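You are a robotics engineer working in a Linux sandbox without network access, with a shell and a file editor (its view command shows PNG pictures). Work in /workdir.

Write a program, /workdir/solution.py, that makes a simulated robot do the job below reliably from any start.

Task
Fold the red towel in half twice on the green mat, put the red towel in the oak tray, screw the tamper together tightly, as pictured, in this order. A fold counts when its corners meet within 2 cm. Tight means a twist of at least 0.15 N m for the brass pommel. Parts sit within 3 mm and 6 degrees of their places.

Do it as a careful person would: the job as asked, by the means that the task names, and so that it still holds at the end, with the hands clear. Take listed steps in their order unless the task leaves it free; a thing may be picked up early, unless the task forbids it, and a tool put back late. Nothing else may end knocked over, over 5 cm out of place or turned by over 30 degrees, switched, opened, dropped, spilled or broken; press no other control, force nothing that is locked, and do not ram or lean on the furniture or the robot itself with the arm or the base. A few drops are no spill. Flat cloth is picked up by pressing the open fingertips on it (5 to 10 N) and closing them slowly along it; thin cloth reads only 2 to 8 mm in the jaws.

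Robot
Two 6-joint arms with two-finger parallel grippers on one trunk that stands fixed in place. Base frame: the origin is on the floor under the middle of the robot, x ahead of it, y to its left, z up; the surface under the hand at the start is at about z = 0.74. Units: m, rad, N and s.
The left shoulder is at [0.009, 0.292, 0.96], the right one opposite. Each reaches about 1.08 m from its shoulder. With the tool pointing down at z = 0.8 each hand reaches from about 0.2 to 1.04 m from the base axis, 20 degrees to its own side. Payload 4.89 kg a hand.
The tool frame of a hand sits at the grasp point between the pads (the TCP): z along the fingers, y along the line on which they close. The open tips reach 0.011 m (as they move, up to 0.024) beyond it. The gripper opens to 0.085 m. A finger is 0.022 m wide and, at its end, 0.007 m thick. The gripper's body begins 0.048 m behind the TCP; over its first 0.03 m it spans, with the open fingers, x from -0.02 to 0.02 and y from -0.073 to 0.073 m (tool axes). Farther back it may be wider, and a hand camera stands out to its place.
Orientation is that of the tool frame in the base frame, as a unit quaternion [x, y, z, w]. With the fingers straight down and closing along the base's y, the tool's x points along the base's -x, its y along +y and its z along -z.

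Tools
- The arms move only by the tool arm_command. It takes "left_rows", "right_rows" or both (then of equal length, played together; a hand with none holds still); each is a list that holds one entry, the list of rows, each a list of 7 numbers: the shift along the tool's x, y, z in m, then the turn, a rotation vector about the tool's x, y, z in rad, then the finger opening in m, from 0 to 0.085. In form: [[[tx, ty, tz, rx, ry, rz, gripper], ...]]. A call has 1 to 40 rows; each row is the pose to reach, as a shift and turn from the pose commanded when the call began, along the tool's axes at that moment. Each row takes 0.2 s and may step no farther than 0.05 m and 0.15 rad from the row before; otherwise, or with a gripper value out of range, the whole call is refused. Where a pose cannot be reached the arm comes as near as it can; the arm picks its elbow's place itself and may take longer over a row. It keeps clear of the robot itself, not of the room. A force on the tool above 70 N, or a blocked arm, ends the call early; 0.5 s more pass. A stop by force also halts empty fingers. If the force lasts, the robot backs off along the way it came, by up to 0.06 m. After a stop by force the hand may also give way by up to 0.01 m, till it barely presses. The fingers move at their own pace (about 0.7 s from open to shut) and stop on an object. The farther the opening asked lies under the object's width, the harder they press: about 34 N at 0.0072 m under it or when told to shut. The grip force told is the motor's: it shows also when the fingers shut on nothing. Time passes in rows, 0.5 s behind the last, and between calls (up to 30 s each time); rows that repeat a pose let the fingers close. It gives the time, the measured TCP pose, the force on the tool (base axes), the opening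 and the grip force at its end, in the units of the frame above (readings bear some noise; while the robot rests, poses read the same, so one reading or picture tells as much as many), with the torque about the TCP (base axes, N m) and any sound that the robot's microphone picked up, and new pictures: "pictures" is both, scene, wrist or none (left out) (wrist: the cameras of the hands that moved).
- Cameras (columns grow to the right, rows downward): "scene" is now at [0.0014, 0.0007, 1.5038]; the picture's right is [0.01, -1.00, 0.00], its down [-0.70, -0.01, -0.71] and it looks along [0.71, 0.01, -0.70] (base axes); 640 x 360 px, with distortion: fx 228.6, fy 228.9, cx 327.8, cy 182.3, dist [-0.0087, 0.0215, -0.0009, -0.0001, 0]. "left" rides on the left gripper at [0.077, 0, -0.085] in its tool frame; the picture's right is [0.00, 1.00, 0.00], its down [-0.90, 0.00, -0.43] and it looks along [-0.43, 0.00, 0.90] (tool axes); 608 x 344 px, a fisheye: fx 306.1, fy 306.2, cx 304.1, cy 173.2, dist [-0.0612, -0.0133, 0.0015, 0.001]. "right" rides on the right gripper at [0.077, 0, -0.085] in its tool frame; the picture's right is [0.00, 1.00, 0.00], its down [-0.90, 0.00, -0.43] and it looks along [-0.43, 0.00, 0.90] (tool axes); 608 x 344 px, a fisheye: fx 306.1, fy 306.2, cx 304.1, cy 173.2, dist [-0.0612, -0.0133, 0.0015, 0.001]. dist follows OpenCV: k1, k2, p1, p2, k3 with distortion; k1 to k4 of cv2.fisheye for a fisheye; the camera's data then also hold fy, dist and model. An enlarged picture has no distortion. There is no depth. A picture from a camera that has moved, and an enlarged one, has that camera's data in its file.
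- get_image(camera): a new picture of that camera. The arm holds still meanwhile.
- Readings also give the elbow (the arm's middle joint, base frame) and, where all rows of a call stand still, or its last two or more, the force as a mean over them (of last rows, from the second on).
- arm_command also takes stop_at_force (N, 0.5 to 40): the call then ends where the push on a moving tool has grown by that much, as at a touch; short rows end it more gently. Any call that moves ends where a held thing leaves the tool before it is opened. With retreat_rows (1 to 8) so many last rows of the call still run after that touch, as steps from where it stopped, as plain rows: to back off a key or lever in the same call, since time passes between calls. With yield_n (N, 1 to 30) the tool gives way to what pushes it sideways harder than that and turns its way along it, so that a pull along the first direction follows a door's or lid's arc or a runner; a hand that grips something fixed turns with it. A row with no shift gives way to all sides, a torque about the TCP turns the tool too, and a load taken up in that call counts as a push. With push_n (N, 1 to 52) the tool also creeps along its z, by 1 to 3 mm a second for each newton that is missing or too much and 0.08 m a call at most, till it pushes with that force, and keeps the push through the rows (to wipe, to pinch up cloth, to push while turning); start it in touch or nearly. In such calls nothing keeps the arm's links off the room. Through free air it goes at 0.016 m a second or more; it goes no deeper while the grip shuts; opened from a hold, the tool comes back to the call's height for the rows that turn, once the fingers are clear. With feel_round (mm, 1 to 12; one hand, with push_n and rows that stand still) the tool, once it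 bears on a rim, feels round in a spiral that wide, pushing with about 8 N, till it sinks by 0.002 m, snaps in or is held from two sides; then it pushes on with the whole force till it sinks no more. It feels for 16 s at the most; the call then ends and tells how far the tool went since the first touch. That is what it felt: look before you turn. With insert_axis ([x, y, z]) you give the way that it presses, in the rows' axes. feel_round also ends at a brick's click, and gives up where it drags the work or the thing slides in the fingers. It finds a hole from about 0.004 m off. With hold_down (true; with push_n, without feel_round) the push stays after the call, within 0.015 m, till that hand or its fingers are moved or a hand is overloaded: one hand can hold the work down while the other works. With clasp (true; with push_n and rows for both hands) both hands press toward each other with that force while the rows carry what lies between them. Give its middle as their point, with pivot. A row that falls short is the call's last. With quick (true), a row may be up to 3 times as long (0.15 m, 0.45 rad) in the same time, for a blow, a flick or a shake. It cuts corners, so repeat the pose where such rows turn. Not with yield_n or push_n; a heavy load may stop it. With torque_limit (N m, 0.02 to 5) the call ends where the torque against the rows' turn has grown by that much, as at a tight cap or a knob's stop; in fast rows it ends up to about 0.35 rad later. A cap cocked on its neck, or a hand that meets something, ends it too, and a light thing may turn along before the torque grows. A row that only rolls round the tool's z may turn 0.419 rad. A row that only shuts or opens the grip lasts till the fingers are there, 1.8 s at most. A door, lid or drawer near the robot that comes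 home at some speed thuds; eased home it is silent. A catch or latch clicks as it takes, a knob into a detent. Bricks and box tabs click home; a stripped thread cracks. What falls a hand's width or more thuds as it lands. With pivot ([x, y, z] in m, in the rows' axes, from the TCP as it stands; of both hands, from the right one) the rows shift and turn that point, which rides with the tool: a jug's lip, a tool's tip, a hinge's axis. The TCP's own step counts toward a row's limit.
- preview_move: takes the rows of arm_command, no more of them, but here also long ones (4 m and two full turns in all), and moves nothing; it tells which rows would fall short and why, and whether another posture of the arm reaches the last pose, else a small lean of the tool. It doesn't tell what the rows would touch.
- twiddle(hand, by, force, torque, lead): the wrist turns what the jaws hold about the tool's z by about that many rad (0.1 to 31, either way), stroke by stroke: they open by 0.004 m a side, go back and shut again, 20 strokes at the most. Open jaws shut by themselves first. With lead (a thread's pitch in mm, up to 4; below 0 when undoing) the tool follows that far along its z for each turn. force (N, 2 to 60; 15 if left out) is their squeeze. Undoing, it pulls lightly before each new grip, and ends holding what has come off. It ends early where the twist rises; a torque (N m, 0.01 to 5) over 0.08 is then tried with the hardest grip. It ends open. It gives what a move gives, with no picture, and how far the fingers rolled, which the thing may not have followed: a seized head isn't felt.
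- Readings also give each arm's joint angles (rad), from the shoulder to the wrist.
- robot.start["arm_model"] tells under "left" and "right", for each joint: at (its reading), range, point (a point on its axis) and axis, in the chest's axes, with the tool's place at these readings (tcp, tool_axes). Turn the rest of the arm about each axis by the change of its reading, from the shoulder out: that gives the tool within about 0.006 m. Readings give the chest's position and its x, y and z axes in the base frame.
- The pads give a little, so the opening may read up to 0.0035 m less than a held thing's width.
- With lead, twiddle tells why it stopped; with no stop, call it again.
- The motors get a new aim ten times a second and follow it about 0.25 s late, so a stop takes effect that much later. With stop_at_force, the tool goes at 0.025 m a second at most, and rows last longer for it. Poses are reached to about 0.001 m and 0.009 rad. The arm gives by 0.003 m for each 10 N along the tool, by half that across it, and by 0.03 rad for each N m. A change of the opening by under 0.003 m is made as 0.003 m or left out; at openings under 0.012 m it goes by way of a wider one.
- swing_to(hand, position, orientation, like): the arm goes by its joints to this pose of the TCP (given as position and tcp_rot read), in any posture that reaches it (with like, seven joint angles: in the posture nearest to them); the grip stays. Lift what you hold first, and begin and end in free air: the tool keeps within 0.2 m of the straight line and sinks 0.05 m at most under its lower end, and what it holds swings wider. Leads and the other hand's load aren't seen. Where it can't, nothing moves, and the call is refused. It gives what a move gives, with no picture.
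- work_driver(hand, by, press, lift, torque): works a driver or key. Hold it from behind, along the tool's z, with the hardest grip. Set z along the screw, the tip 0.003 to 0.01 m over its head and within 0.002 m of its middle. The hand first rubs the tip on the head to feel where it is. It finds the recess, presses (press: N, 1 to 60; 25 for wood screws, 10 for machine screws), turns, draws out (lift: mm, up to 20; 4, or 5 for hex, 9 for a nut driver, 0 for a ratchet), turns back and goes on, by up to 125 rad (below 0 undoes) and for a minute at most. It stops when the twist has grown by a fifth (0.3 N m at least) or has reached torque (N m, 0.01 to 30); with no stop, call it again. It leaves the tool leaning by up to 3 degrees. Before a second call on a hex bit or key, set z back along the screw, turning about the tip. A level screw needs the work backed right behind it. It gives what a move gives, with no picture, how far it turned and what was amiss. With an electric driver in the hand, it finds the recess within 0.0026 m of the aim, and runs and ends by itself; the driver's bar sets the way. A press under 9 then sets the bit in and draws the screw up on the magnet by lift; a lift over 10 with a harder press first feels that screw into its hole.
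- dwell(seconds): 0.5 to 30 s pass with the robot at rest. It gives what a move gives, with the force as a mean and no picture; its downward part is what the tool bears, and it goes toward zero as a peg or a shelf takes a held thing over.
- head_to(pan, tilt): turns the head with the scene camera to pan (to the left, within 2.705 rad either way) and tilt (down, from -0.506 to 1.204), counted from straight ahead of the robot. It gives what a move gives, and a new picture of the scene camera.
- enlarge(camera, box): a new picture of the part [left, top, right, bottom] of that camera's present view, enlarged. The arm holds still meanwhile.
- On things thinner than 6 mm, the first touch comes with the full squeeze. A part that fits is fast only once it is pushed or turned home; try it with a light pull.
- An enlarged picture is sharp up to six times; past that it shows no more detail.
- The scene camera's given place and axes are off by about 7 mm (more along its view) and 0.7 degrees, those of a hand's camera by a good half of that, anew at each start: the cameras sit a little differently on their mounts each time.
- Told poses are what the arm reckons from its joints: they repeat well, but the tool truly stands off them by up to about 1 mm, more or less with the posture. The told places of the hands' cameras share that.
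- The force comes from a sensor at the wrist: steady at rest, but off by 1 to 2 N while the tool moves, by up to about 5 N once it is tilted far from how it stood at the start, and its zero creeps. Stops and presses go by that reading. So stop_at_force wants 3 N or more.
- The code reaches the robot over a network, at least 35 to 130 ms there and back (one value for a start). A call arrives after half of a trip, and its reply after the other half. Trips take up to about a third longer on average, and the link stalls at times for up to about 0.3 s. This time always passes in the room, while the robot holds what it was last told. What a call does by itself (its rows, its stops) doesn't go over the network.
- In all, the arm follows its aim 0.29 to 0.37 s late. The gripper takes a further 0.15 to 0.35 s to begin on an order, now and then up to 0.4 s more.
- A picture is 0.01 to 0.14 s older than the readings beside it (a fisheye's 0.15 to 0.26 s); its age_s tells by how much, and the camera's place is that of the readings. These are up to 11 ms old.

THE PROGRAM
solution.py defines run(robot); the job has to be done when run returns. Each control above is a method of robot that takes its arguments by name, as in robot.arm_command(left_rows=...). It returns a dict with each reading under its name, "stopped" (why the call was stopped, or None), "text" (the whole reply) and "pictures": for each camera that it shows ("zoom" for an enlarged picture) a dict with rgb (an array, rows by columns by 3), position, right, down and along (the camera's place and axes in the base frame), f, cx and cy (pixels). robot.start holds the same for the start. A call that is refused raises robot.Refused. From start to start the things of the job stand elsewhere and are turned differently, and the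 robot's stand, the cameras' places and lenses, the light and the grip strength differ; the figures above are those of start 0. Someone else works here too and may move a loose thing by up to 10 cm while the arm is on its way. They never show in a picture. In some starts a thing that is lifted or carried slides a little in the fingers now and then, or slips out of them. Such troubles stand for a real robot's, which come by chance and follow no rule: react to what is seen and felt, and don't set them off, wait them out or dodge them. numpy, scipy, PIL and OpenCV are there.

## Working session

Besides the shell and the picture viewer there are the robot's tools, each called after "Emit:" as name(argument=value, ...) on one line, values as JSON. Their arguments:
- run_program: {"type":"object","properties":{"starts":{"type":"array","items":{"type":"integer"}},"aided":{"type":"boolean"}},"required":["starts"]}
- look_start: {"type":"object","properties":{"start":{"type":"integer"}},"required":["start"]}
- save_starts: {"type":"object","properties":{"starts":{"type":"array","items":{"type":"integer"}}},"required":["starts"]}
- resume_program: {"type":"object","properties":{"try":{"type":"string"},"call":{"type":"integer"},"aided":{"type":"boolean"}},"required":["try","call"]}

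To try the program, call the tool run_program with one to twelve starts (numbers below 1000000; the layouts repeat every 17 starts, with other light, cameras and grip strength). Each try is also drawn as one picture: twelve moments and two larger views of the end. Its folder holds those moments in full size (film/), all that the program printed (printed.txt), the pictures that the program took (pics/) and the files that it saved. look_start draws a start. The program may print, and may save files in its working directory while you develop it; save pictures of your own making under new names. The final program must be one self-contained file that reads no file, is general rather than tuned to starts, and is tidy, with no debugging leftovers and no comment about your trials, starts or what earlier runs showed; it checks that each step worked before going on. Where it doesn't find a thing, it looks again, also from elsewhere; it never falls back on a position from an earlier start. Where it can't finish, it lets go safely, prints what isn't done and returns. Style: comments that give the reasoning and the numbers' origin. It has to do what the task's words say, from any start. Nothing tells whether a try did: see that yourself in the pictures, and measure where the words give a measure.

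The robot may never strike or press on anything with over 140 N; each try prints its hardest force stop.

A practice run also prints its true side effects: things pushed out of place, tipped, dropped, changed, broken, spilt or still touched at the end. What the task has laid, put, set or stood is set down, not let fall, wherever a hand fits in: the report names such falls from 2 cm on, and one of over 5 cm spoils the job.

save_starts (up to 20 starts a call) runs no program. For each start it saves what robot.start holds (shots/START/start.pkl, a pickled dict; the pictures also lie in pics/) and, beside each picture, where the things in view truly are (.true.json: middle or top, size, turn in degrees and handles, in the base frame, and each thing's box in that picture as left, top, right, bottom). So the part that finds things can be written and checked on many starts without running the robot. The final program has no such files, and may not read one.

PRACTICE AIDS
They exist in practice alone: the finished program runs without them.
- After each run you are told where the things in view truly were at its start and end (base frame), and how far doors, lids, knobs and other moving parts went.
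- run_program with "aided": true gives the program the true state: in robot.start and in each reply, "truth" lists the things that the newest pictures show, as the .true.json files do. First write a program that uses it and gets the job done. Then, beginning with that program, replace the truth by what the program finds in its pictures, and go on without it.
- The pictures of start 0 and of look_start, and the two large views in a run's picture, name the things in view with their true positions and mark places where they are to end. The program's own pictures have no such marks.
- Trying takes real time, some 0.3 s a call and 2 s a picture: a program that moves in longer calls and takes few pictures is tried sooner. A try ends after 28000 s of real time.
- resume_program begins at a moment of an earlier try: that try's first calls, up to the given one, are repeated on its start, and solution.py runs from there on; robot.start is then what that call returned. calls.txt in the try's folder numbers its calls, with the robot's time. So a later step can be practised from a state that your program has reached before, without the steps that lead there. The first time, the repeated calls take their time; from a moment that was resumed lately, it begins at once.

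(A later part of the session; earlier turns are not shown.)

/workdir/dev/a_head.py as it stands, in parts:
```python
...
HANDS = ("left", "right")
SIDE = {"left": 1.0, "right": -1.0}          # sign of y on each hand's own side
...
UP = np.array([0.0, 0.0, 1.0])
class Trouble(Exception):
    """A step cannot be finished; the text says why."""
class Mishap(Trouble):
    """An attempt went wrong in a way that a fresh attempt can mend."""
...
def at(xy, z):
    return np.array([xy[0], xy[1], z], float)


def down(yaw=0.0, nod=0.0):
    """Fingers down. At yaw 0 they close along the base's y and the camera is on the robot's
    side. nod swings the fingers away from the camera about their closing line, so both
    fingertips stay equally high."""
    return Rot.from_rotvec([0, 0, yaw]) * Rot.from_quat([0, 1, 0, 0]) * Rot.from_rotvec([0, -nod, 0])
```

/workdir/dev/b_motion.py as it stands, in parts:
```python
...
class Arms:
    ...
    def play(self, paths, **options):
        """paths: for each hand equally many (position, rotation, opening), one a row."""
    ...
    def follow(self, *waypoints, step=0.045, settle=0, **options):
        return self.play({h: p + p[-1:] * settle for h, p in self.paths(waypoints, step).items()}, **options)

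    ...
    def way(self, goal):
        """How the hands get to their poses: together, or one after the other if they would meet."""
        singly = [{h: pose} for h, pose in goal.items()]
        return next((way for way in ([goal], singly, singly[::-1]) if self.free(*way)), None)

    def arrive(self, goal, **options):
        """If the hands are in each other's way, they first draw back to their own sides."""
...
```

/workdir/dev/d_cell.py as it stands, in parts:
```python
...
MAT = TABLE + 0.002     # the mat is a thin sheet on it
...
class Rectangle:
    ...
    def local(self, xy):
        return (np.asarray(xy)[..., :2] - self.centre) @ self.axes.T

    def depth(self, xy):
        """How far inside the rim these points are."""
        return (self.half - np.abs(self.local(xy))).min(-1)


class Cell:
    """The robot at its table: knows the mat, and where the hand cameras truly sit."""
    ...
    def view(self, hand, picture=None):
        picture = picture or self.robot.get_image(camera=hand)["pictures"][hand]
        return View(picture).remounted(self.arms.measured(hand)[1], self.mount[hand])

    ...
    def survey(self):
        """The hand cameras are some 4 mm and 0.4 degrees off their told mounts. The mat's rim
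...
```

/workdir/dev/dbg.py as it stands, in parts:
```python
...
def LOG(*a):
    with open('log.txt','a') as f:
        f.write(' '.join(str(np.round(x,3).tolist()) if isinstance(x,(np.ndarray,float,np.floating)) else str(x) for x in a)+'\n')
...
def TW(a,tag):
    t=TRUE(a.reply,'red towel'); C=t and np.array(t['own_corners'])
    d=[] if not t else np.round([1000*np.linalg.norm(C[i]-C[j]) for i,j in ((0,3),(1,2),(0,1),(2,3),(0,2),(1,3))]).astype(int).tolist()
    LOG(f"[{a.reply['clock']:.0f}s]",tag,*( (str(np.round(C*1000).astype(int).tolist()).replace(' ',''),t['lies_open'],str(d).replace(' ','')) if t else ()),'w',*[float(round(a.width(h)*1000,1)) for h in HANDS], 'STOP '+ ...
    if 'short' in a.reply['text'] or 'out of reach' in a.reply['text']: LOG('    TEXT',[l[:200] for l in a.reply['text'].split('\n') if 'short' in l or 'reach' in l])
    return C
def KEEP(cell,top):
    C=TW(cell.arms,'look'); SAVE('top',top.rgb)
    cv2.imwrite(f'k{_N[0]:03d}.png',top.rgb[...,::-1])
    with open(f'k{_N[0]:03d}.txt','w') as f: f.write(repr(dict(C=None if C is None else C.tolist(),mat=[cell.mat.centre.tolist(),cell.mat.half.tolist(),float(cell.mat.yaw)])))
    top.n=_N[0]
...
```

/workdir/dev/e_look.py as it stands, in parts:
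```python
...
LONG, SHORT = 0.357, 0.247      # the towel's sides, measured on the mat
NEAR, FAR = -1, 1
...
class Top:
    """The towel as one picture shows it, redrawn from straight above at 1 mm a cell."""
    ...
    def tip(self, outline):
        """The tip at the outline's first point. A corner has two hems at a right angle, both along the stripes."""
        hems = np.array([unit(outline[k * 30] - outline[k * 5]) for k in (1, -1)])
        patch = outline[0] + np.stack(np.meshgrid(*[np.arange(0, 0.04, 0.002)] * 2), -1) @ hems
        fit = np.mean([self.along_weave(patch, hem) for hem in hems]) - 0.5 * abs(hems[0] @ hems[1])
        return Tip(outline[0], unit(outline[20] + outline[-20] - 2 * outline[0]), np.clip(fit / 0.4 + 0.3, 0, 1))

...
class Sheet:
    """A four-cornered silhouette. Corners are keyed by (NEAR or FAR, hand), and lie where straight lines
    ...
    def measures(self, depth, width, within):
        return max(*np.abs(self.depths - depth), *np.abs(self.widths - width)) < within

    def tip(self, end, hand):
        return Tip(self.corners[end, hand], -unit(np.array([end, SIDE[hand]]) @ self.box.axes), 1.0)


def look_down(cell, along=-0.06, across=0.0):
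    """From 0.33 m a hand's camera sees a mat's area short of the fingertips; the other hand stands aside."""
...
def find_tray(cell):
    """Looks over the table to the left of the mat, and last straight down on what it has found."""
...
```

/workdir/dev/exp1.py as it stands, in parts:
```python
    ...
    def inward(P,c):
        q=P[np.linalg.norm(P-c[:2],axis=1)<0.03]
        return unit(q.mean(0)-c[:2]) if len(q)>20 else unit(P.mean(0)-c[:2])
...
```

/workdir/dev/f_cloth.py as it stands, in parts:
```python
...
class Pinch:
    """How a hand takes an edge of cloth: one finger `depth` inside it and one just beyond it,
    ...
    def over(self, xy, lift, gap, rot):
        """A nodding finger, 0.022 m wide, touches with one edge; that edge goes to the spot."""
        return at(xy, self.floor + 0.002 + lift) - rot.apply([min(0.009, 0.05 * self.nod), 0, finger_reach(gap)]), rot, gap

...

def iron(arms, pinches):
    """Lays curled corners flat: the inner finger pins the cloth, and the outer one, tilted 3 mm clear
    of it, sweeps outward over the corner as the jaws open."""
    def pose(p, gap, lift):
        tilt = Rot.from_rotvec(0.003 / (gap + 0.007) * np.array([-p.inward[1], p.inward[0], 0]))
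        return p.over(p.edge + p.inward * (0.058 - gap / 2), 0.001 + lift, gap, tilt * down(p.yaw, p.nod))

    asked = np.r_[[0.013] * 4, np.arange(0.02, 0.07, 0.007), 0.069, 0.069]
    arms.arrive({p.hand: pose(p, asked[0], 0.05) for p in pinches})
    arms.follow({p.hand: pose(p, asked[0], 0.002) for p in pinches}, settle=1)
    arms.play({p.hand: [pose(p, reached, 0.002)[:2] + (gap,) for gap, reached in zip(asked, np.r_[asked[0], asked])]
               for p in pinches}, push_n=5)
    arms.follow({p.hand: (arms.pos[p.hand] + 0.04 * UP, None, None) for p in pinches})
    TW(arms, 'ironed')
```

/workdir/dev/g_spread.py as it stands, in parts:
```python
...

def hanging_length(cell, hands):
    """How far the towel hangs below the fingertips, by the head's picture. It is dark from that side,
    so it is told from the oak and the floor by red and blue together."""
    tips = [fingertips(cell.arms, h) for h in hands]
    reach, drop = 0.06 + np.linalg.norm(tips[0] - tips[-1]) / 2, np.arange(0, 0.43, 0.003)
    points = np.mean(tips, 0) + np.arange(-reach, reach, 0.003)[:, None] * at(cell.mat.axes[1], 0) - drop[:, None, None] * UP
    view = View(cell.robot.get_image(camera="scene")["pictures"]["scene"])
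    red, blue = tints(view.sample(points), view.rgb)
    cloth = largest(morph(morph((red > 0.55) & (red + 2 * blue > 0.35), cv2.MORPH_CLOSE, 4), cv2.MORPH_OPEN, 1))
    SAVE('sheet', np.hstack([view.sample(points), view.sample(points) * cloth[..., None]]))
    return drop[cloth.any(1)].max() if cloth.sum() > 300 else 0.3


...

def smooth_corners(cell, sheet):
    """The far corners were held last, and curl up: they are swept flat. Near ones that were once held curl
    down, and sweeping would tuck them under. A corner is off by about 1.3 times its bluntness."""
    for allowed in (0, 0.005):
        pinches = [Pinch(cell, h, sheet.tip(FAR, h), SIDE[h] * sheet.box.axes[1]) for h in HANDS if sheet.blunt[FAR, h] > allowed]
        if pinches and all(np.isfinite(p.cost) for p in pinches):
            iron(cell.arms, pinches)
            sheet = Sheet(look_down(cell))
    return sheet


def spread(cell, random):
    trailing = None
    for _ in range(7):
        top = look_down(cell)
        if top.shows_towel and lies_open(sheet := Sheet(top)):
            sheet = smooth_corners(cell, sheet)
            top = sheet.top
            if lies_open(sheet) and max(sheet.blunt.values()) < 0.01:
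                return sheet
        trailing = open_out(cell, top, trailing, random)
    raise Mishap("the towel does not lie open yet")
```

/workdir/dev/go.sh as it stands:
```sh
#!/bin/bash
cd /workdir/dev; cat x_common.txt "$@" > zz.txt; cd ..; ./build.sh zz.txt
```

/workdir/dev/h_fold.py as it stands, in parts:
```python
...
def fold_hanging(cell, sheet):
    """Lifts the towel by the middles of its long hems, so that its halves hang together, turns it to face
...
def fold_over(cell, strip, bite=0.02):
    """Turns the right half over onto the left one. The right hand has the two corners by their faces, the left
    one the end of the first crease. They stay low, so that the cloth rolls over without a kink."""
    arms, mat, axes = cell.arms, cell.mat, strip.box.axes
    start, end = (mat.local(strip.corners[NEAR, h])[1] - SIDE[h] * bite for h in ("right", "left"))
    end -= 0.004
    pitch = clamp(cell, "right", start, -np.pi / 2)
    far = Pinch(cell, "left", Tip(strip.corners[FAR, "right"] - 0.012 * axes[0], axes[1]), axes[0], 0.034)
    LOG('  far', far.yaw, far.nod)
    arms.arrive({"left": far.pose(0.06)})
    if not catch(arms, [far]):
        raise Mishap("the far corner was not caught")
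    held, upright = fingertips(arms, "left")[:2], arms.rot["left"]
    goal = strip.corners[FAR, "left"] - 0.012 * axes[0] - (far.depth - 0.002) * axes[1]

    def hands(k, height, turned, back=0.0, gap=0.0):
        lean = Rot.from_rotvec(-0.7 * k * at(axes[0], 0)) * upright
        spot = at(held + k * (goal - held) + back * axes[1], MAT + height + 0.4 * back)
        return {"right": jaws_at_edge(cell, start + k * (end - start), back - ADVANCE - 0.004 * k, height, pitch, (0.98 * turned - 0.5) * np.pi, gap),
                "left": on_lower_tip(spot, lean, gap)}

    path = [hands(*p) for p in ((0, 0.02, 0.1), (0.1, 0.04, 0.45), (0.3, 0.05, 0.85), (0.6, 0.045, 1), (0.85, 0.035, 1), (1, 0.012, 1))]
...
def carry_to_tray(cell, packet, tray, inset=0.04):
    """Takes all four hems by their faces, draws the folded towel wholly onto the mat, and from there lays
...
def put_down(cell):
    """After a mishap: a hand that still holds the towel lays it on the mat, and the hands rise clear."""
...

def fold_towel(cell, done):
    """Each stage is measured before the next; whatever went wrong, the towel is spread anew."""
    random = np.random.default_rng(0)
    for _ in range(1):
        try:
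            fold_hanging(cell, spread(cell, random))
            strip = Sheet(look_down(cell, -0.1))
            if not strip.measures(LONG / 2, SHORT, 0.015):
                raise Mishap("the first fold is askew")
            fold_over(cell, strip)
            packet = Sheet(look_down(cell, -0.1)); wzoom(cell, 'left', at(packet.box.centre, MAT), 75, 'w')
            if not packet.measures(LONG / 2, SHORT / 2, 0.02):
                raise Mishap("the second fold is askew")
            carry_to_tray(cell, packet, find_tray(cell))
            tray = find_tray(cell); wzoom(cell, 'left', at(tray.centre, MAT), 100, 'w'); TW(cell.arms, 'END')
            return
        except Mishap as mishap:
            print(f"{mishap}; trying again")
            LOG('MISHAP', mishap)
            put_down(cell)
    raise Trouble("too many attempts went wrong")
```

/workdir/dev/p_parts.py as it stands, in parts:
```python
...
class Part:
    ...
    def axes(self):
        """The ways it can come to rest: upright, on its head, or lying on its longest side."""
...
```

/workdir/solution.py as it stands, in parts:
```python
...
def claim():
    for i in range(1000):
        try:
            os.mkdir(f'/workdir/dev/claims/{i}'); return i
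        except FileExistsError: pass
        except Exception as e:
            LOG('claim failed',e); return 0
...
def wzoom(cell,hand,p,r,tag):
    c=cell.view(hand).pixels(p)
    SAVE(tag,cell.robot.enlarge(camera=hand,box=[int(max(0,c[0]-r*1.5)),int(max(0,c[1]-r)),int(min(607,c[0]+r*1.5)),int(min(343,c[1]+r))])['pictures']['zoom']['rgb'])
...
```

```bash
cd /workdir/dev; cat q_tamper.py; cat t_lib.txt
```

```text
# ---------------------------------------------------------------------------- handling the parts

def grip_pose(sight, yaw=0.0, nod=0.0, lift=0.0, gap=None):
    """Puts the part between the pads, 5 mm from their ends, with the fingers at least 2 mm above its floor.
    A nodding finger reaches lowest with one edge, so that side of the pads takes an upright part; one that
    is to be turned over is taken with the other side, which will be the low one afterwards."""
    rot, reach = down(yaw, nod), finger_reach(sight.part.width)
    side = np.clip(0.03 * nod, -0.007, 0.007) if sight.upright else -0.007 * nod
    position = sight.point - rot.apply([side, 0, reach - 0.005])
    lowest = position[2] + rot.apply([[-0.011, 0, reach], [0.011, 0, reach]])[:, 2].min()
    return position + (max(0, sight.floor + 0.002 - lowest) + lift) * UP, rot, gap


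def opening(part):
    """Leaves 9 mm a side, three times the cameras' error."""
    return np.clip(part.width + 0.018, 0.036, 0.085)


def shut_on(arms, parts, hand="right"):
    """Shuts the jaws and tells whether they hold one of these parts. The pads give by up to 3.5 mm;
    a part on its head is met where it is narrower still."""
    arms.go(hand, gap=0, settle=4)
    return any(-0.006 < arms.width(hand) - part.width < 0.002 for part in parts)


def lower(arms, pose, tries=3):
    """Goes gently toward the pose until something is touched, and tells how far short of it that was.
    The force reading is noisy in motion, so a touch counts once it repeats."""
    height = np.inf
    for _ in range(tries):
        stopped = arms.go("right", *pose, step=0.004, stop_at_force=4)["stopped"]
        before, height = height, arms.measured("right")[0][2]
        if not stopped or before - height < 0.003:
            break
    return height - pose[0][2]


def withdraw(arms, gap):
    """Lets go, and rises till the fingertips would pass over the stud."""
    arms.go("right", gap=gap, settle=2)
    arms.go("right", at(arms.pos["right"], max(MAT + 0.125, arms.pos["right"][2])))


def haul(arms, part, *poses):
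    """Carries a part through these poses, and checks that it is still in the fingers."""
    for _ in range(2):
        reply = arms.follow(*[{"right": pose} for pose in poses], step=0.03, settle=1)
        if reply["stopped"]:
            arms.go("right", settle=2)
        if arms.width("right") < 0.6 * part.width:
            raise Mishap(f"the {part.name} slipped out of the fingers")
        if not reply["stopped"]:
            break


def roll(arms, angle, gap, **options):
    """Turns the right hand about its own axis, clockwise from above for a positive angle."""
    shares = np.linspace(0, 1, int(abs(angle) / 0.35) + 2)[1:]
    arms.gap["right"], arms.rot["right"] = gap, arms.rot["right"] * Rot.from_rotvec([0, 0, angle])
    rows = [[0, 0, 0, 0, 0, k * angle, gap] for k in np.r_[shares, 1]]
    return arms.take_reply(arms.robot.arm_command(right_rows=[rows], **options))


def face(arms, yaw):
    """Turns the hand to this yaw by way of yaw 0, the middle of the wrist's range."""
    now = heading(-arms.rot["right"].apply([1, 0, 0]))
    if abs(wrap(yaw) - now) > 2.6:
        arms.go("right", rot=Rot.from_rotvec(-now * UP) * arms.rot["right"])


# ---------------------------------------------------------------------------- assembling the tamper

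PARTS = (DISC, COLLAR, GRIP, POMMEL)            # from the bottom up, as the card pictures them
LEVELS = np.array([0.015, 0.025, 0.061, 0.080])    # the stack's shoulder with one to four of them
LEAD = 0.00125      # the stud is an M8
TIGHT = 0.25        # N m: the 0.15 asked for, with room for the torque reading's noise of 0.03


class Tamper:
    """Builds the tamper on the emptied mat with the right hand. After any mishap it finds the stack
    anew and feels how far it has got, so nothing rests on what an attempt was meant to do."""

    def __init__(self, cell):
        self.cell, self.arms, self.model = cell, cell.arms, cell.arms.model["right"]
        self.axis = None        # where the stud stands
        self.count = 0          # parts in the stack
        self.last = {}          # where each part that has been handled was last known to be
        self.views = []         # the latest overview
        self.found = None       # the latest thing found
        self.doubted = []       # finds that led to a mishap

    def build(self):
        sure = False
        while len(self.doubted) < 14:
            try:
                if not sure:
                    self.stand_stack()
                sure, self.count = True, self.feel_stack()
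                if self.count == len(PARTS):
                    return self.screw_down()
                self.put_on(PARTS[self.count])
            except Mishap as mishap:
                print(f"{mishap}; trying again")
                LOG('MISHAP', mishap)
                withdraw(self.arms, min(self.arms.width("right") + 0.02, 0.085))
                self.doubted.append(self.found)
                sure = False
        raise Trouble("too many attempts went wrong")

    # -- finding

    def overview(self, shift):
        """Four pictures that show the mat and the table to its right, nearly all of it twice."""
        cell, arms, self.views = self.cell, self.arms, []
        arms.go("right", at(arms.pos["right"], max(arms.pos["right"][2], MAT + 0.16)), gap=0.085)
        face(arms, 0)
        for along, across, height in ((-0.08, -0.06, 0.28), (0.1, -0.16, 0.3), (0.05, -0.34, 0.3), (-0.11, -0.3, 0.26)):
            pose = arms.pose("right", at(cell.mat.point(along, across) + shift, TABLE + height), 0, 0.085)
            self.views.append(cell.view("right", arms.go("right", *pose, settle=1, pictures="wrist")["pictures"]["right"]))
        cell.white = np.add(mat_tint(self.views[0].rgb), [0.25, 0.17])      # the mat's own tint, taken off

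    def stance(self, sight):
        """The yaw and nod for a grip: jaws across a lying part and clear of the stack, and as upright as
        the reach allows. The yaw changes with each mishap, in case a finger met a neighbour."""
        ahead = heading(sight.point[:2] - self.model.points[0][:2])
        wish = ahead + (0, 0.8, -0.8, 1.5)[len(self.doubted) % 4]
        yaws = heading(sight.axis) + np.array([0, np.pi]) if sight.lying else ahead + np.arange(-1.6, 1.61, 0.2)
        to_stack = self.axis - sight.point[:2] if self.axis is not None else np.ones(2)
        crowded = 0.03 < np.linalg.norm(to_stack) < 0.11
        choices = [(abs(wrap(yaw - wish)) + 4 * abs(nod) + 8 * crowded * abs(np.sin(yaw - heading(to_stack))), yaw, nod)
                   for yaw in yaws for nod in np.arange(-0.6, 0.61, 0.05)]
        for _, yaw, nod in sorted(choices):
            if all(self.model.reaches(*grip_pose(sight, yaw, nod, lift)[:2]) for lift in (0, 0.1)):
                return yaw, nod
        return None

    def look_closely(self, sight, stance):
        """Brings the open hand over the part and fits it again there; None if it is not there any more."""
        arms, part = self.arms, sight.part
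        clear = 0.105 if sight.raised else max(part.height + 0.022, 0.055)
        above = grip_pose(sight, *stance, TABLE + clear - sight.point[2], 0.085)
        face(arms, stance[0])
        reply = arms.follow({"right": (at(above[0], max(above[0][2], MAT + 0.125)), *above[1:])}, {"right": above},
                            settle=1, pictures="wrist")
        view = self.cell.view("right", reply["pictures"]["right"])
        patch = Patch(view, self.cell.white, part, sight.point[:2], [0.14] * 2, 0.001, sight.raised)
        seen = fit([patch], sight, self.axes(part), 0.02)
        SEEN(self.cell, [view], 'near', [seen])
        return seen if seen.score > (0.3 if part is DISC or sight.raised else 0.5) else None

    def odds(self, sight):
        """A part is likeliest near where it last was, or else near the mat. A find that has led to a
        mishap, such as a washer of the wrong width, counts for less each time."""
        xy, last = sight.point[:2], self.axis if sight.raised else self.last.get(sight.part)
        last, pull = (self.cell.mat.centre, 0.3) if last is None else (last, 0.6)
        doubts = sum(other.part is sight.part and np.linalg.norm(other.point - sight.point) < 0.012 for other in self.doubted)
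        return sight.score - pull * np.linalg.norm(xy - last) - 0.2 * doubts

    def axes(self, part):
        """A part that has been handled may have fallen over."""
        return part.axes() if part in self.last else [UP]

    def find(self, *looks):
        """Looks for any of these (part, how far it is raised), from elsewhere each time."""
        absent = []
        for shift in ((0, 0), (0.03, 0.05), (-0.03, -0.06), (0.08, 0), (0, 0.15)):
            self.overview(shift)
            sights = [sight for part, raised in looks
                      for sight in sightings(self.cell, self.views, part, self.axes(part), raised)
                      if all(np.linalg.norm(sight.point - point) > 0.012 for point in absent)]
            SEEN(self.cell, self.views, 'over', sorted(sights, key=lambda s: -self.odds(s)))
            if sights:
                sight = max(sights, key=self.odds)
                stance = self.stance(sight)
                self.found = stance and self.look_closely(sight, stance)
                if self.found:
                    return self.found
                absent.append(sight.point)
        raise Trouble(f"the {looks[0][0].name} is not to be found within reach")

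    def free_spot(self, wish, sight, probes=((0, 0),)):
        """The bare place on the mat nearest to `wish` where the hand can stand upright and turn; the part's
        own place counts as bare and is preferred. `probes` are offsets that have to be bare as well."""
        mat = self.cell.mat
        plan = Plan(mat.centre, mat.half + 0.02, MAT, 0.004)
        green = np.any([is_green(view.sample(plan.points)) for view in self.views], 0)
        from_own = np.linalg.norm(plan.xy - sight.point[:2], axis=-1)
        taken = morph(~green & (mat.depth(plan.xy) > 0.006) & (from_own > 0.04), cv2.MORPH_OPEN, 1)
        # The hand's body reaches 0.073 m from its axis.
        room = ndimage.distance_transform_edt(~taken) * plan.res if taken.any() else np.ones(taken.shape)
        room = np.min([ndimage.shift(room, np.array(probe) / plan.res, order=0, mode="nearest") for probe in probes], 0)
        cost = (np.linalg.norm(plan.xy - wish, axis=-1) - 0.06 * (from_own < 0.004) + 10 * np.maximum(0.075 - room, 0)
                + 10 * np.maximum(0.065 - mat.depth(plan.xy), 0)
                + 10 * np.maximum(np.linalg.norm(plan.xy - self.model.points[0][:2], axis=-1) - 0.875, 0))
        return plan.xy.reshape(-1, 2)[cost.argmin()]

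    # -- moving

    def grip(self, sight, yaw, nod, parts=None):
        """Goes down round the part from above it and shuts the jaws."""
        arms, parts = self.arms, parts or [sight.part]
        self.last[sight.part] = sight.point[:2]
        gap = max(map(opening, parts))
        arms.go("right", at(grip_pose(sight, yaw, nod)[0], arms.pos["right"][2]), down(yaw, nod), gap, settle=1)
        if lower(arms, grip_pose(sight, yaw, nod)) > 0.003:
            raise Mishap(f"a finger met something beside the {sight.part.name}")
        if not shut_on(arms, parts):
            raise Mishap(f"the {sight.part.name} was not gripped")
        ST(arms, 'gripped', sight.part)

    def shift(self, sight, goal, rot, lift):
        """Carries the gripped part, round the stack if need be, and sets it down as `goal`."""
        arms, part, start = self.arms, sight.part, self.arms.pos["right"]
        end = goal.point - rot.apply(arms.rot["right"].inv().apply(sight.point - start))
        way = [(start + lift * UP, None, None), (end + lift * UP, rot, None), (end + min(lift, 0.01) * UP, rot, None)]
        if self.axis is not None and part is PARTS[min(self.count, 3)]:
            line = np.linspace(start, end, 21)
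            k = np.linalg.norm(line[:, :2] - self.axis, axis=1).argmin()
            if 0 < k < 20 and np.linalg.norm(line[k, :2] - self.axis) < 0.1:
                way.insert(1, (at(self.axis + 0.12 * unit(line[k, :2] - self.axis), line[k, 2] + lift), None, None))
        haul(arms, part, *way)
        self.last[part] = goal.point[:2]
        lower(arms, (end - 0.008 * UP, rot, None), 1)
        ST(arms, 'set down', part)
        withdraw(arms, opening(part))

    def bring(self, sight, spot, lift):
        """Moves a part to a spot on the mat, as it lies, and looks at it there."""
        part = sight.part
        if np.linalg.norm(spot - sight.point[:2]) < 0.008:
            return sight
        yaw, nod = self.stance(sight)
        self.grip(sight, yaw, nod)
        goal = Sight(part, spot, MAT + sight.raised, Rot.from_rotvec(-yaw * UP).apply(sight.axis))
        self.shift(sight, goal, down(0, nod), lift)
        return self.look_again(goal)

    def look_again(self, sight):
        seen = self.look_closely(sight, (0, 0))
        if seen is None:
            raise Mishap(f"the {sight.part.name} is not where it was set down")
        return seen

    def stand_up(self, sight, wish):
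        """Turns a fallen part by a quarter: the hand takes it nodding forward and sets it down nodding
        back. That happens across the arm's direction, where both nods are within reach."""
        yaw = heading(wish - self.model.points[0][:2]) - np.pi / 2
        spot = self.free_spot(wish, sight, [-back * bearing(yaw) for back in (0, 0.06, 0.12)])
        if np.linalg.norm(spot - sight.point[:2]) > 0.008 or (sight.lying and sight.axis[:2] @ bearing(yaw) > -0.95):
            stance = self.stance(sight)
            self.grip(sight, *stance)
            turn = wrap(yaw + np.pi - heading(sight.axis)) if sight.lying else yaw - stance[0]
            goal = Sight(sight.part, spot, MAT, Rot.from_rotvec(turn * UP).apply(sight.axis))
            self.shift(sight, goal, down(stance[0] + turn, stance[1]), 0.03)
            sight = self.look_again(goal)
        if not sight.upright:
            yaw = yaw + wrap(heading(-sight.axis) - yaw, np.pi) if sight.lying else yaw
            tilt = np.arccos(sight.axis[2]) if sight.lying else np.pi / 2
            self.arms.go("right", *grip_pose(sight, yaw, 0.6, 0.06), settle=1)
            self.grip(sight, yaw, 0.6)
            rot = down(yaw, 0.6 - tilt)
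            goal = Sight(sight.part, sight.point[:2], MAT, (rot * self.arms.rot["right"].inv()).apply(sight.axis))
            self.shift(sight, goal, rot, 0.025)
            sight = self.look_again(goal)
        return sight

    def centre(self, sight, parts=None):
        """Two grips at right angles push a round part to a place known to a few tenths of a millimetre.
        Keeps the second grip."""
        arms, parts, places = self.arms, parts or [sight.part], []
        self.grip(sight, np.pi / 2, 0, parts)
        places.append(arms.measured("right")[0][0])
        arms.go("right", gap=max(map(opening, parts)), settle=2)
        arms.go("right", *grip_pose(sight), settle=2)
        if not shut_on(arms, parts):
            raise Mishap(f"the {sight.part.name} was not gripped")
        places.append(arms.measured("right")[0][1])
        ST(arms, 'centred', sight.part)
        return Sight(sight.part, places, sight.floor)

    # -- the stack

    def stand_stack(self):
        """Finds the disc, or the collar on it, brings it to the middle of the mat and centres the stud.
        With the collar on, the stack is drawn along by the collar, since the walnut would come off."""
        looks = [(DISC, 0.0)] * (self.count < 2) + [(COLLAR, LEVELS[0])] * (self.count > 0)
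        sight, wish = self.find(*looks), self.cell.mat.point(0.02, 0.04)
        self.axis = None
        sight = self.bring(sight, self.free_spot(wish, sight), 0.048 if sight.part is DISC else 0)
        self.axis = sight.point[:2]
        self.arms.go("right", at(self.axis, MAT + 0.125))
        self.axis = self.centre(Sight(DISC, self.axis, MAT), [DISC, GRIP]).point[:2]
        withdraw(self.arms, 0.052)

    def shoulder(self):
        """Feels for the stack's top with the fingertips either side of the stud and of the disc's boss."""
        arms, gap = self.arms, 0.022
        tips = at(self.axis, MAT + finger_reach(gap))
        arms.go("right", tips + 0.095 * UP, down(), gap, settle=2)
        height = 0.008 + lower(arms, (tips + 0.008 * UP, None, None))
        ST(arms, f'shoulder {height*1000:.1f}', *PARTS[:self.count + 1])
        withdraw(arms, gap)
        return height

    def feel_stack(self):
        """How many parts the stack has. One that has caught on an edge drops home once it is centred."""
        for _ in range(2):
            height = self.shoulder()
            count = 1 + int(np.abs(LEVELS - height).argmin())
            if abs(LEVELS[count - 1] - height) < 0.0035:
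                return count
            if height < LEVELS[0]:
                break
            part = COLLAR if height < 0.045 else GRIP
            self.centre(Sight(part, self.axis, MAT + height - part.height))
            withdraw(self.arms, opening(part))
        raise Mishap("the stack is not as it should be")

    def put_on(self, part):
        """Fetches the part to the mat, centres it there and lowers it over the stud. It travels low and
        rises only beside the stack, so that it falls little if it slips."""
        arms, sight = self.arms, self.find((part, 0.0))
        wish = self.axis - 0.13 * bearing(heading(self.axis - self.model.points[0][:2]) + 0.3)
        for _ in range(4):
            sight = sight if sight.upright else self.stand_up(sight, wish)
        if not sight.upright:
            raise Mishap(f"the {part.name} does not stand upright")
        loose = max([other.height for other in PARTS[self.count + 1:]], default=0)
        sight = self.centre(self.bring(sight, self.free_spot(wish, sight), loose + 0.012))
        start = arms.pos["right"]
        onto = at(self.axis, MAT) + arms.measured("right")[0] - at(sight.point, sight.floor)
        beside = onto + 0.075 * at(unit(sight.point[:2] - self.axis), 0)
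        over = DISC.height + 0.012
        way = [(start + 0.008 * UP, None, None), (beside + 0.012 * UP, None, None), (beside + over * UP, None, None)]
        self.last[part] = beside[:2]
        haul(arms, part, *way, (onto + over * UP, None, None), (onto + (DISC.height + 0.007) * UP, None, None))
        miss = at((onto - arms.measured("right")[0])[:2], 0)
        seat = LEVELS[self.count] - part.height + 0.003 * (part is POMMEL)
        short = lower(arms, (onto + miss + (seat - 0.006) * UP, None, None), 1) - 0.006
        ST(arms, f'on: short {short*1000:.1f} miss {np.round(miss*1000,1)}', part, DISC)
        if short > 0.004:
            arms.play({"right": [(arms.pos["right"], arms.rot["right"], 0)] * 4}, push_n=10, feel_round=3)
            short = arms.measured("right")[0][2] - onto[2] - seat
            ST(arms, f'felt: short {short*1000:.1f}', part, DISC)
        if seat + short > DISC.height - 0.003:
            haul(arms, part, (onto + over * UP, None, None), *way[::-1])
            lower(arms, (start - 0.008 * UP, None, None), 1)
            raise Mishap(f"the {part.name} did not go over the stud")
        withdraw(arms, opening(part))

    # -- the thread

    def pommel_pose(self, foot, yaw):
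        return grip_pose(Sight(POMMEL, self.axis, MAT + foot + 0.001), yaw)[:2]

    def screw_down(self):
        """The pommel needs 3.2 turns to come down its 4 mm. A push of 5 N keeps the disc from turning
        along until then; what is turned beyond that only takes the whole tamper round."""
        arms, stroke, gap = self.arms, 4.4, 0.046
        arms.go("right", *self.pommel_pose(0.065, 0), gap)
        roll(arms, -stroke / 2, gap)
        for turned in np.arange(5) * stroke:
            arms.go("right", self.pommel_pose(0.065 - turned * LEAD / (2 * np.pi), 0)[0], settle=1)
            if not shut_on(arms, [POMMEL]):
                raise Mishap("the pommel is not on the stud")
            reply = roll(arms, stroke, 0, push_n=5, torque_limit=0.12)
            ST(arms, 'rolled', POMMEL, DISC)
            self.axis = arms.pos["right"][:2]
            arms.go("right", gap=gap, settle=2)
            if reply["stopped"] or turned > 3.5 * stroke:
                break
            roll(arms, -stroke, gap)
        if not self.tighten():
            raise Mishap("the pommel did not come tight")
        if self.shoulder() > LEVELS[2] + 0.0195:
            raise Mishap("the pommel is not down on the walnut")

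    def tighten(self):
        """The left hand holds the collar from the side. Once the pommel clamps the stack, that holds the disc."""
        arms = self.arms
        yaw = heading(self.axis - arms.model["left"].points[0][:2])
        rot = pitched(yaw, 0.8, 0)       # the flattest pitch that keeps the camera off the mat

        def beside(back, lift):
            edge = at(self.axis + (0.01 - back) * bearing(yaw), MAT + 0.008 + lift)
            return {"left": (edge - rot.apply([0.011, 0, finger_reach(COLLAR.width)]), rot, 0.085)}

        face(arms, yaw + np.pi)
        arms.go("right", *self.pommel_pose(LEVELS[2], yaw + np.pi))
        arms.follow(beside(0.12, 0.12), beside(0.06, 0.02))
        arms.follow(beside(0, 0), step=0.01, settle=2)
        tight = False
        if shut_on(arms, [COLLAR], "left"):
            for _ in range(3):
                reply = arms.take_reply(self.cell.robot.twiddle(hand="right", by=8, force=25, torque=TIGHT, lead=LEAD * 1000))
                LOG(reply['text'].split('\n')[-1])
                tight = "rose to the torque" in reply["text"]
                if tight:
                    break
        arms.follow({"left": (None, None, 0.085), "right": (None, None, 0.06)}, settle=3)
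        arms.follow(beside(0.06, 0.02), beside(0.14, 0.14), step=0.02)
        withdraw(arms, 0.06)
        face(arms, 0)
        ST(arms, 'tightened', POMMEL, DISC, COLLAR)
        return tight
TN={DISC:'tamping disc',COLLAR:'blue levelling collar',GRIP:'walnut tamper grip',POMMEL:'brass pommel'}
def ST(arms,tag,*parts):
    if not arms.reply.get('pictures'): arms.go('right',pictures='wrist')
    r=arms.reply; TRUE(r,'x'); P=np.array(r['right_position']); seen={t['name'] for t in r.get('truth',[])}
    LOG(f"[{r['clock']:.0f}s/{_time.time()-_T0:.0f}]",tag,np.round(P*1000).astype(int).tolist(),'w',round(arms.width('right')*1000,1),'Fz',round(arms.force('right')[2],1),'Tz',r['right_torque'][2],
        *[x for p in parts for t in [_TRUTH.get(TN[p])] if t for x in (p.name[-6:]+('' if TN[p] in seen else '(old)'),np.round((np.array(t['centre'])-P)*1000).astype(int).tolist(),int(t['yaw']),'tilt',t['tilt'])],'STOP '+str(r['stopped'])[:120] if r['stopped'] and 'as much as was asked' not in r['stopped'] else '')
def dump(cell):
    arms=cell.arms; t=TRUE(arms.reply,'red towel'); p=np.array(t['centre']); tr=cell.mat.point(0,0.335)
    arms.arrive({'left':arms.pose('left',at(p,0.9),np.pi/2*-1,0.085),'right':arms.pose('right',at(cell.mat.point(-0.1,-0.3),1.0),0,0.085)},pictures='wrist')
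    p=np.array(TRUE(arms.reply,'red towel')['centre'])
    arms.go('left',*arms.pose('left',at(p,0.9),-np.pi/2,0.085)); arms.go('left',*arms.pose('left',at(p,0.77),-np.pi/2,0.085)); arms.go('left',gap=0,settle=4)
    arms.follow({'left':arms.pose('left',at(p,1.0),-np.pi/2,0)},{'left':arms.pose('left',at(tr,1.0),0,0)},{'left':arms.pose('left',at(tr,0.82),0,0)})
    arms.go('left',gap=0.06,settle=3); arms.go('left',*arms.pose('left',at(tr-[0.05,0],1.0),0,0.085),settle=1,pictures='wrist')
    LOG('towel',TRUE(arms.reply,'red towel')['centre'])
_K=[0]
def RECORD(cell,views,tag):
    TRUE(cell.arms.reply,'x'); _K[0]+=1
    with open(f'v{_K[0]:03d}_{tag}.txt','w') as f: f.write(repr(dict(mat=[cell.mat.centre.tolist(),cell.mat.half.tolist(),float(cell.mat.yaw)],truth={p.name:_TRUTH.get(n) for p,n in TN.items()},leaflet=_TRUTH.get('leaflet'),
        views=[dict(position=v.origin.tolist(),right=v.axes[0].tolist(),down=v.axes[1].tolist(),along=v.axes[2].tolist(),f=float(v.focal[0]),fy=float(v.focal[1]),cx=float(v.centre[0]),cy=float(v.centre[1]),dist=v.dist.tolist(),model='fisheye') for v in views])))
    for i,v in enumerate(views): cv2.imwrite(f'v{_K[0]:03d}_{tag}_{i}.png',v.rgb[...,::-1])
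def SEEN(cell,views,tag,sights):
    if not sights: return
    p=sights[0].part; RECORD(cell,views,p.name[-4:].strip()+'_'+tag); t=_TRUTH.get(TN[p])
    LOG('  ',tag,p.name[-6:],*[('U' if s.upright else 'L' if s.lying else 'I')+f"{s.score:.2f} e{np.linalg.norm(s.point[:2]-t['centre'][:2])*1000 if t else -1:.0f}" for s in sights[:3]],'tilt',t and t['tilt'])
```

```bash
cd /workdir/dev; python3 - <<'E'
import re
s=open('f_cloth.py').read()
i=s.index('def iron(arms, pinches):')
s=s[:i]+'''def iron(arms, pinches, arch=0.0):
    """Lays curled corners flat: the inner finger pins the cloth 7 cm from the corner, and the outer one,
    tilted 3 mm clear of it, sweeps out to the corner as the jaws open. The cloth keeps some of a bend, so
    both fingers then press on it and close by `arch`, which bends it a little the other way."""
    def pose(p, gap, lift, clear=0.003):
        tilt = Rot.from_rotvec(clear / (gap + 0.007) * np.array([-p.inward[1], p.inward[0], 0]))
        return p.over(p.edge + p.inward * (0.07 - gap / 2), clear / 3 + lift, gap, tilt * down(p.yaw, p.nod))

    sweep = np.r_[[0.013] * 4, np.linspace(0.02, 0.061, 7), 0.061, 0.061]
    asked = np.r_[sweep, 0.061 - arch * np.array([0, 0, 0, 0.5, 1, 1, 1] if arch else [])]
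    arms.arrive({p.hand: pose(p, asked[0], 0.05) for p in pinches})
    arms.follow({p.hand: pose(p, asked[0], 0.002) for p in pinches}, settle=1)
    arms.play({p.hand: [pose(p, asked[max(k - 1, 0)], 0.002, 0.003 * (k < len(sweep)))[:2] + (gap,) for k, gap in enumerate(asked)]
               for p in pinches}, push_n=5)
    arms.follow({p.hand: (arms.pos[p.hand] + 0.04 * UP, None, asked[-1] + 0.004) for p in pinches})
    TW(arms, 'ironed')
'''
open('f_cloth.py','w').write(s)

s=open('g_spread.py').read()
i=s.index('def smooth_corners'); j=s.index('def spread(')
s=s[:i]+'''def smooth_corners(cell, sheet):
    """The far corners were held last, and curl up. Near ones mostly curl down, where sweeping would tuck
    them under, so they are left alone unless they are too blunt anyway."""
    for end, allowed in ((FAR, 0), (FAR, BLUNT), (NEAR, BLUNT)):
        pinches = [Pinch(cell, h, sheet.tip(end, h), SIDE[h] * sheet.box.axes[1]) for h in HANDS if sheet.blunt[end, h] >= allowed]
        if pinches and all(np.isfinite(p.cost) for p in pinches):
            iron(cell.arms, pinches, ARCH[0])
            sheet = Sheet(look_down(cell))
    return sheet


'''+s[j:]
s=s.replace("max(sheet.blunt.values()) < 0.01:","max(sheet.blunt.values()) < BLUNT:")
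s=s.replace('''def hanging_length''','''BLUNT = 0.011    # a corner is off its place by about 1.3 times its bluntness
ARCH = [0.013]


def hanging_length''',1)
open('g_spread.py','w').write(s)

s=open('h_fold.py').read()
s=s.replace("    end -= 0.004\n","    end += 0.005\n")
s=s.replace("(far.depth - 0.002) * axes[1]","(far.depth - 0.007) * axes[1]")
i=s.index('def fold_towel')
s=s[:i]+'''def lies_in_tray(cell):
    """Still a quarter of the open towel, and all of it within the tray's walls."""
    tray = find_tray(cell)
    top = Top(cell.view("left"), cell.mat, cell.mat.local(tray.centre)[1])
    KEEP(cell, top); wzoom(cell, 'left', at(tray.centre, MAT), 100, 'w')
    return (top.shows_towel and Sheet(top).measures(LONG / 2, SHORT / 2, 0.022) and tray.depth(top.outline).min() > 0.002)


def fold_towel(cell):
    """Each stage is measured before the next; whatever went wrong, the towel is spread anew."""
    random = np.random.default_rng(0)
    for _ in range(2):
        try:
            fold_hanging(cell, spread(cell, random))
            strip = Sheet(look_down(cell, -0.1))
            if not strip.measures(LONG / 2, SHORT, 0.015):
                raise Mishap("the first fold is askew")
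            fold_over(cell, strip)
            packet = Sheet(look_down(cell, -0.1)); wzoom(cell, 'left', at(packet.box.centre, MAT), 75, 'w')
            if not packet.measures(LONG / 2, SHORT / 2, 0.015):
                raise Mishap("the second fold is askew")
            carry_to_tray(cell, packet, find_tray(cell))
            if lies_in_tray(cell):
                TW(cell.arms, 'END')
                return
            raise Mishap("the towel does not lie folded in the tray")
        except Mishap as mishap:
            print(f"{mishap}; trying again")
            LOG('MISHAP', mishap)
            put_down(cell)
    raise Trouble("too many attempts at the towel went wrong")
'''
open('h_fold.py','w').write(s)
E
cat > exp14.txt <<'E'
def run(robot):
    ARCH[0]=(0.013,0)[claim()%2]; LOG('ARCH',ARCH)
    cell=Cell(robot); TW(cell.arms,'start'); cell.survey()
    try: fold_towel(cell); LOG('DONE')
    except Trouble as t: LOG('TROUBLE',t)
E
rm -rf claims/*; ./go.sh exp14.txt; cat rounds.py
```

```text
import sys,re
for d in sys.argv[1:]:
    out=[]
    for l in open(d+'/log.txt'):
        if m:=re.match(r'\s+sheet (\S+) .* d \[(\d+), (\d+)\] w \[(\d+), (\d+)\] \[.*?\] (\d+) \[.*?\] (\d+) \[.*?\] (\d+) \[.*?\] (\d+)',l):
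            g=m.groups(); out.append(f'{float(g[0])*100:.0f}'+(f'({",".join(g[5:])})' if float(g[0])>0.9 else ''))
        elif 'ironed' in l: out.append('i')
        elif m:=re.match(r'\s+span (\S+) length (\S+)',l): out.append(f'<{float(m[1])*100:.0f}/{float(m[2])*100:.0f}>')
        elif 'one hand' in l: out.append('ONE')
        elif l.startswith('MISHAP'): out.append('!'+l[7:].strip()[-18:].replace(' ','_'))
        elif 'ridges' in l: out.append('FOLD')
        elif l.startswith('DONE'): out.append('DONE')
    print(d[-9:],' '.join(out))
```

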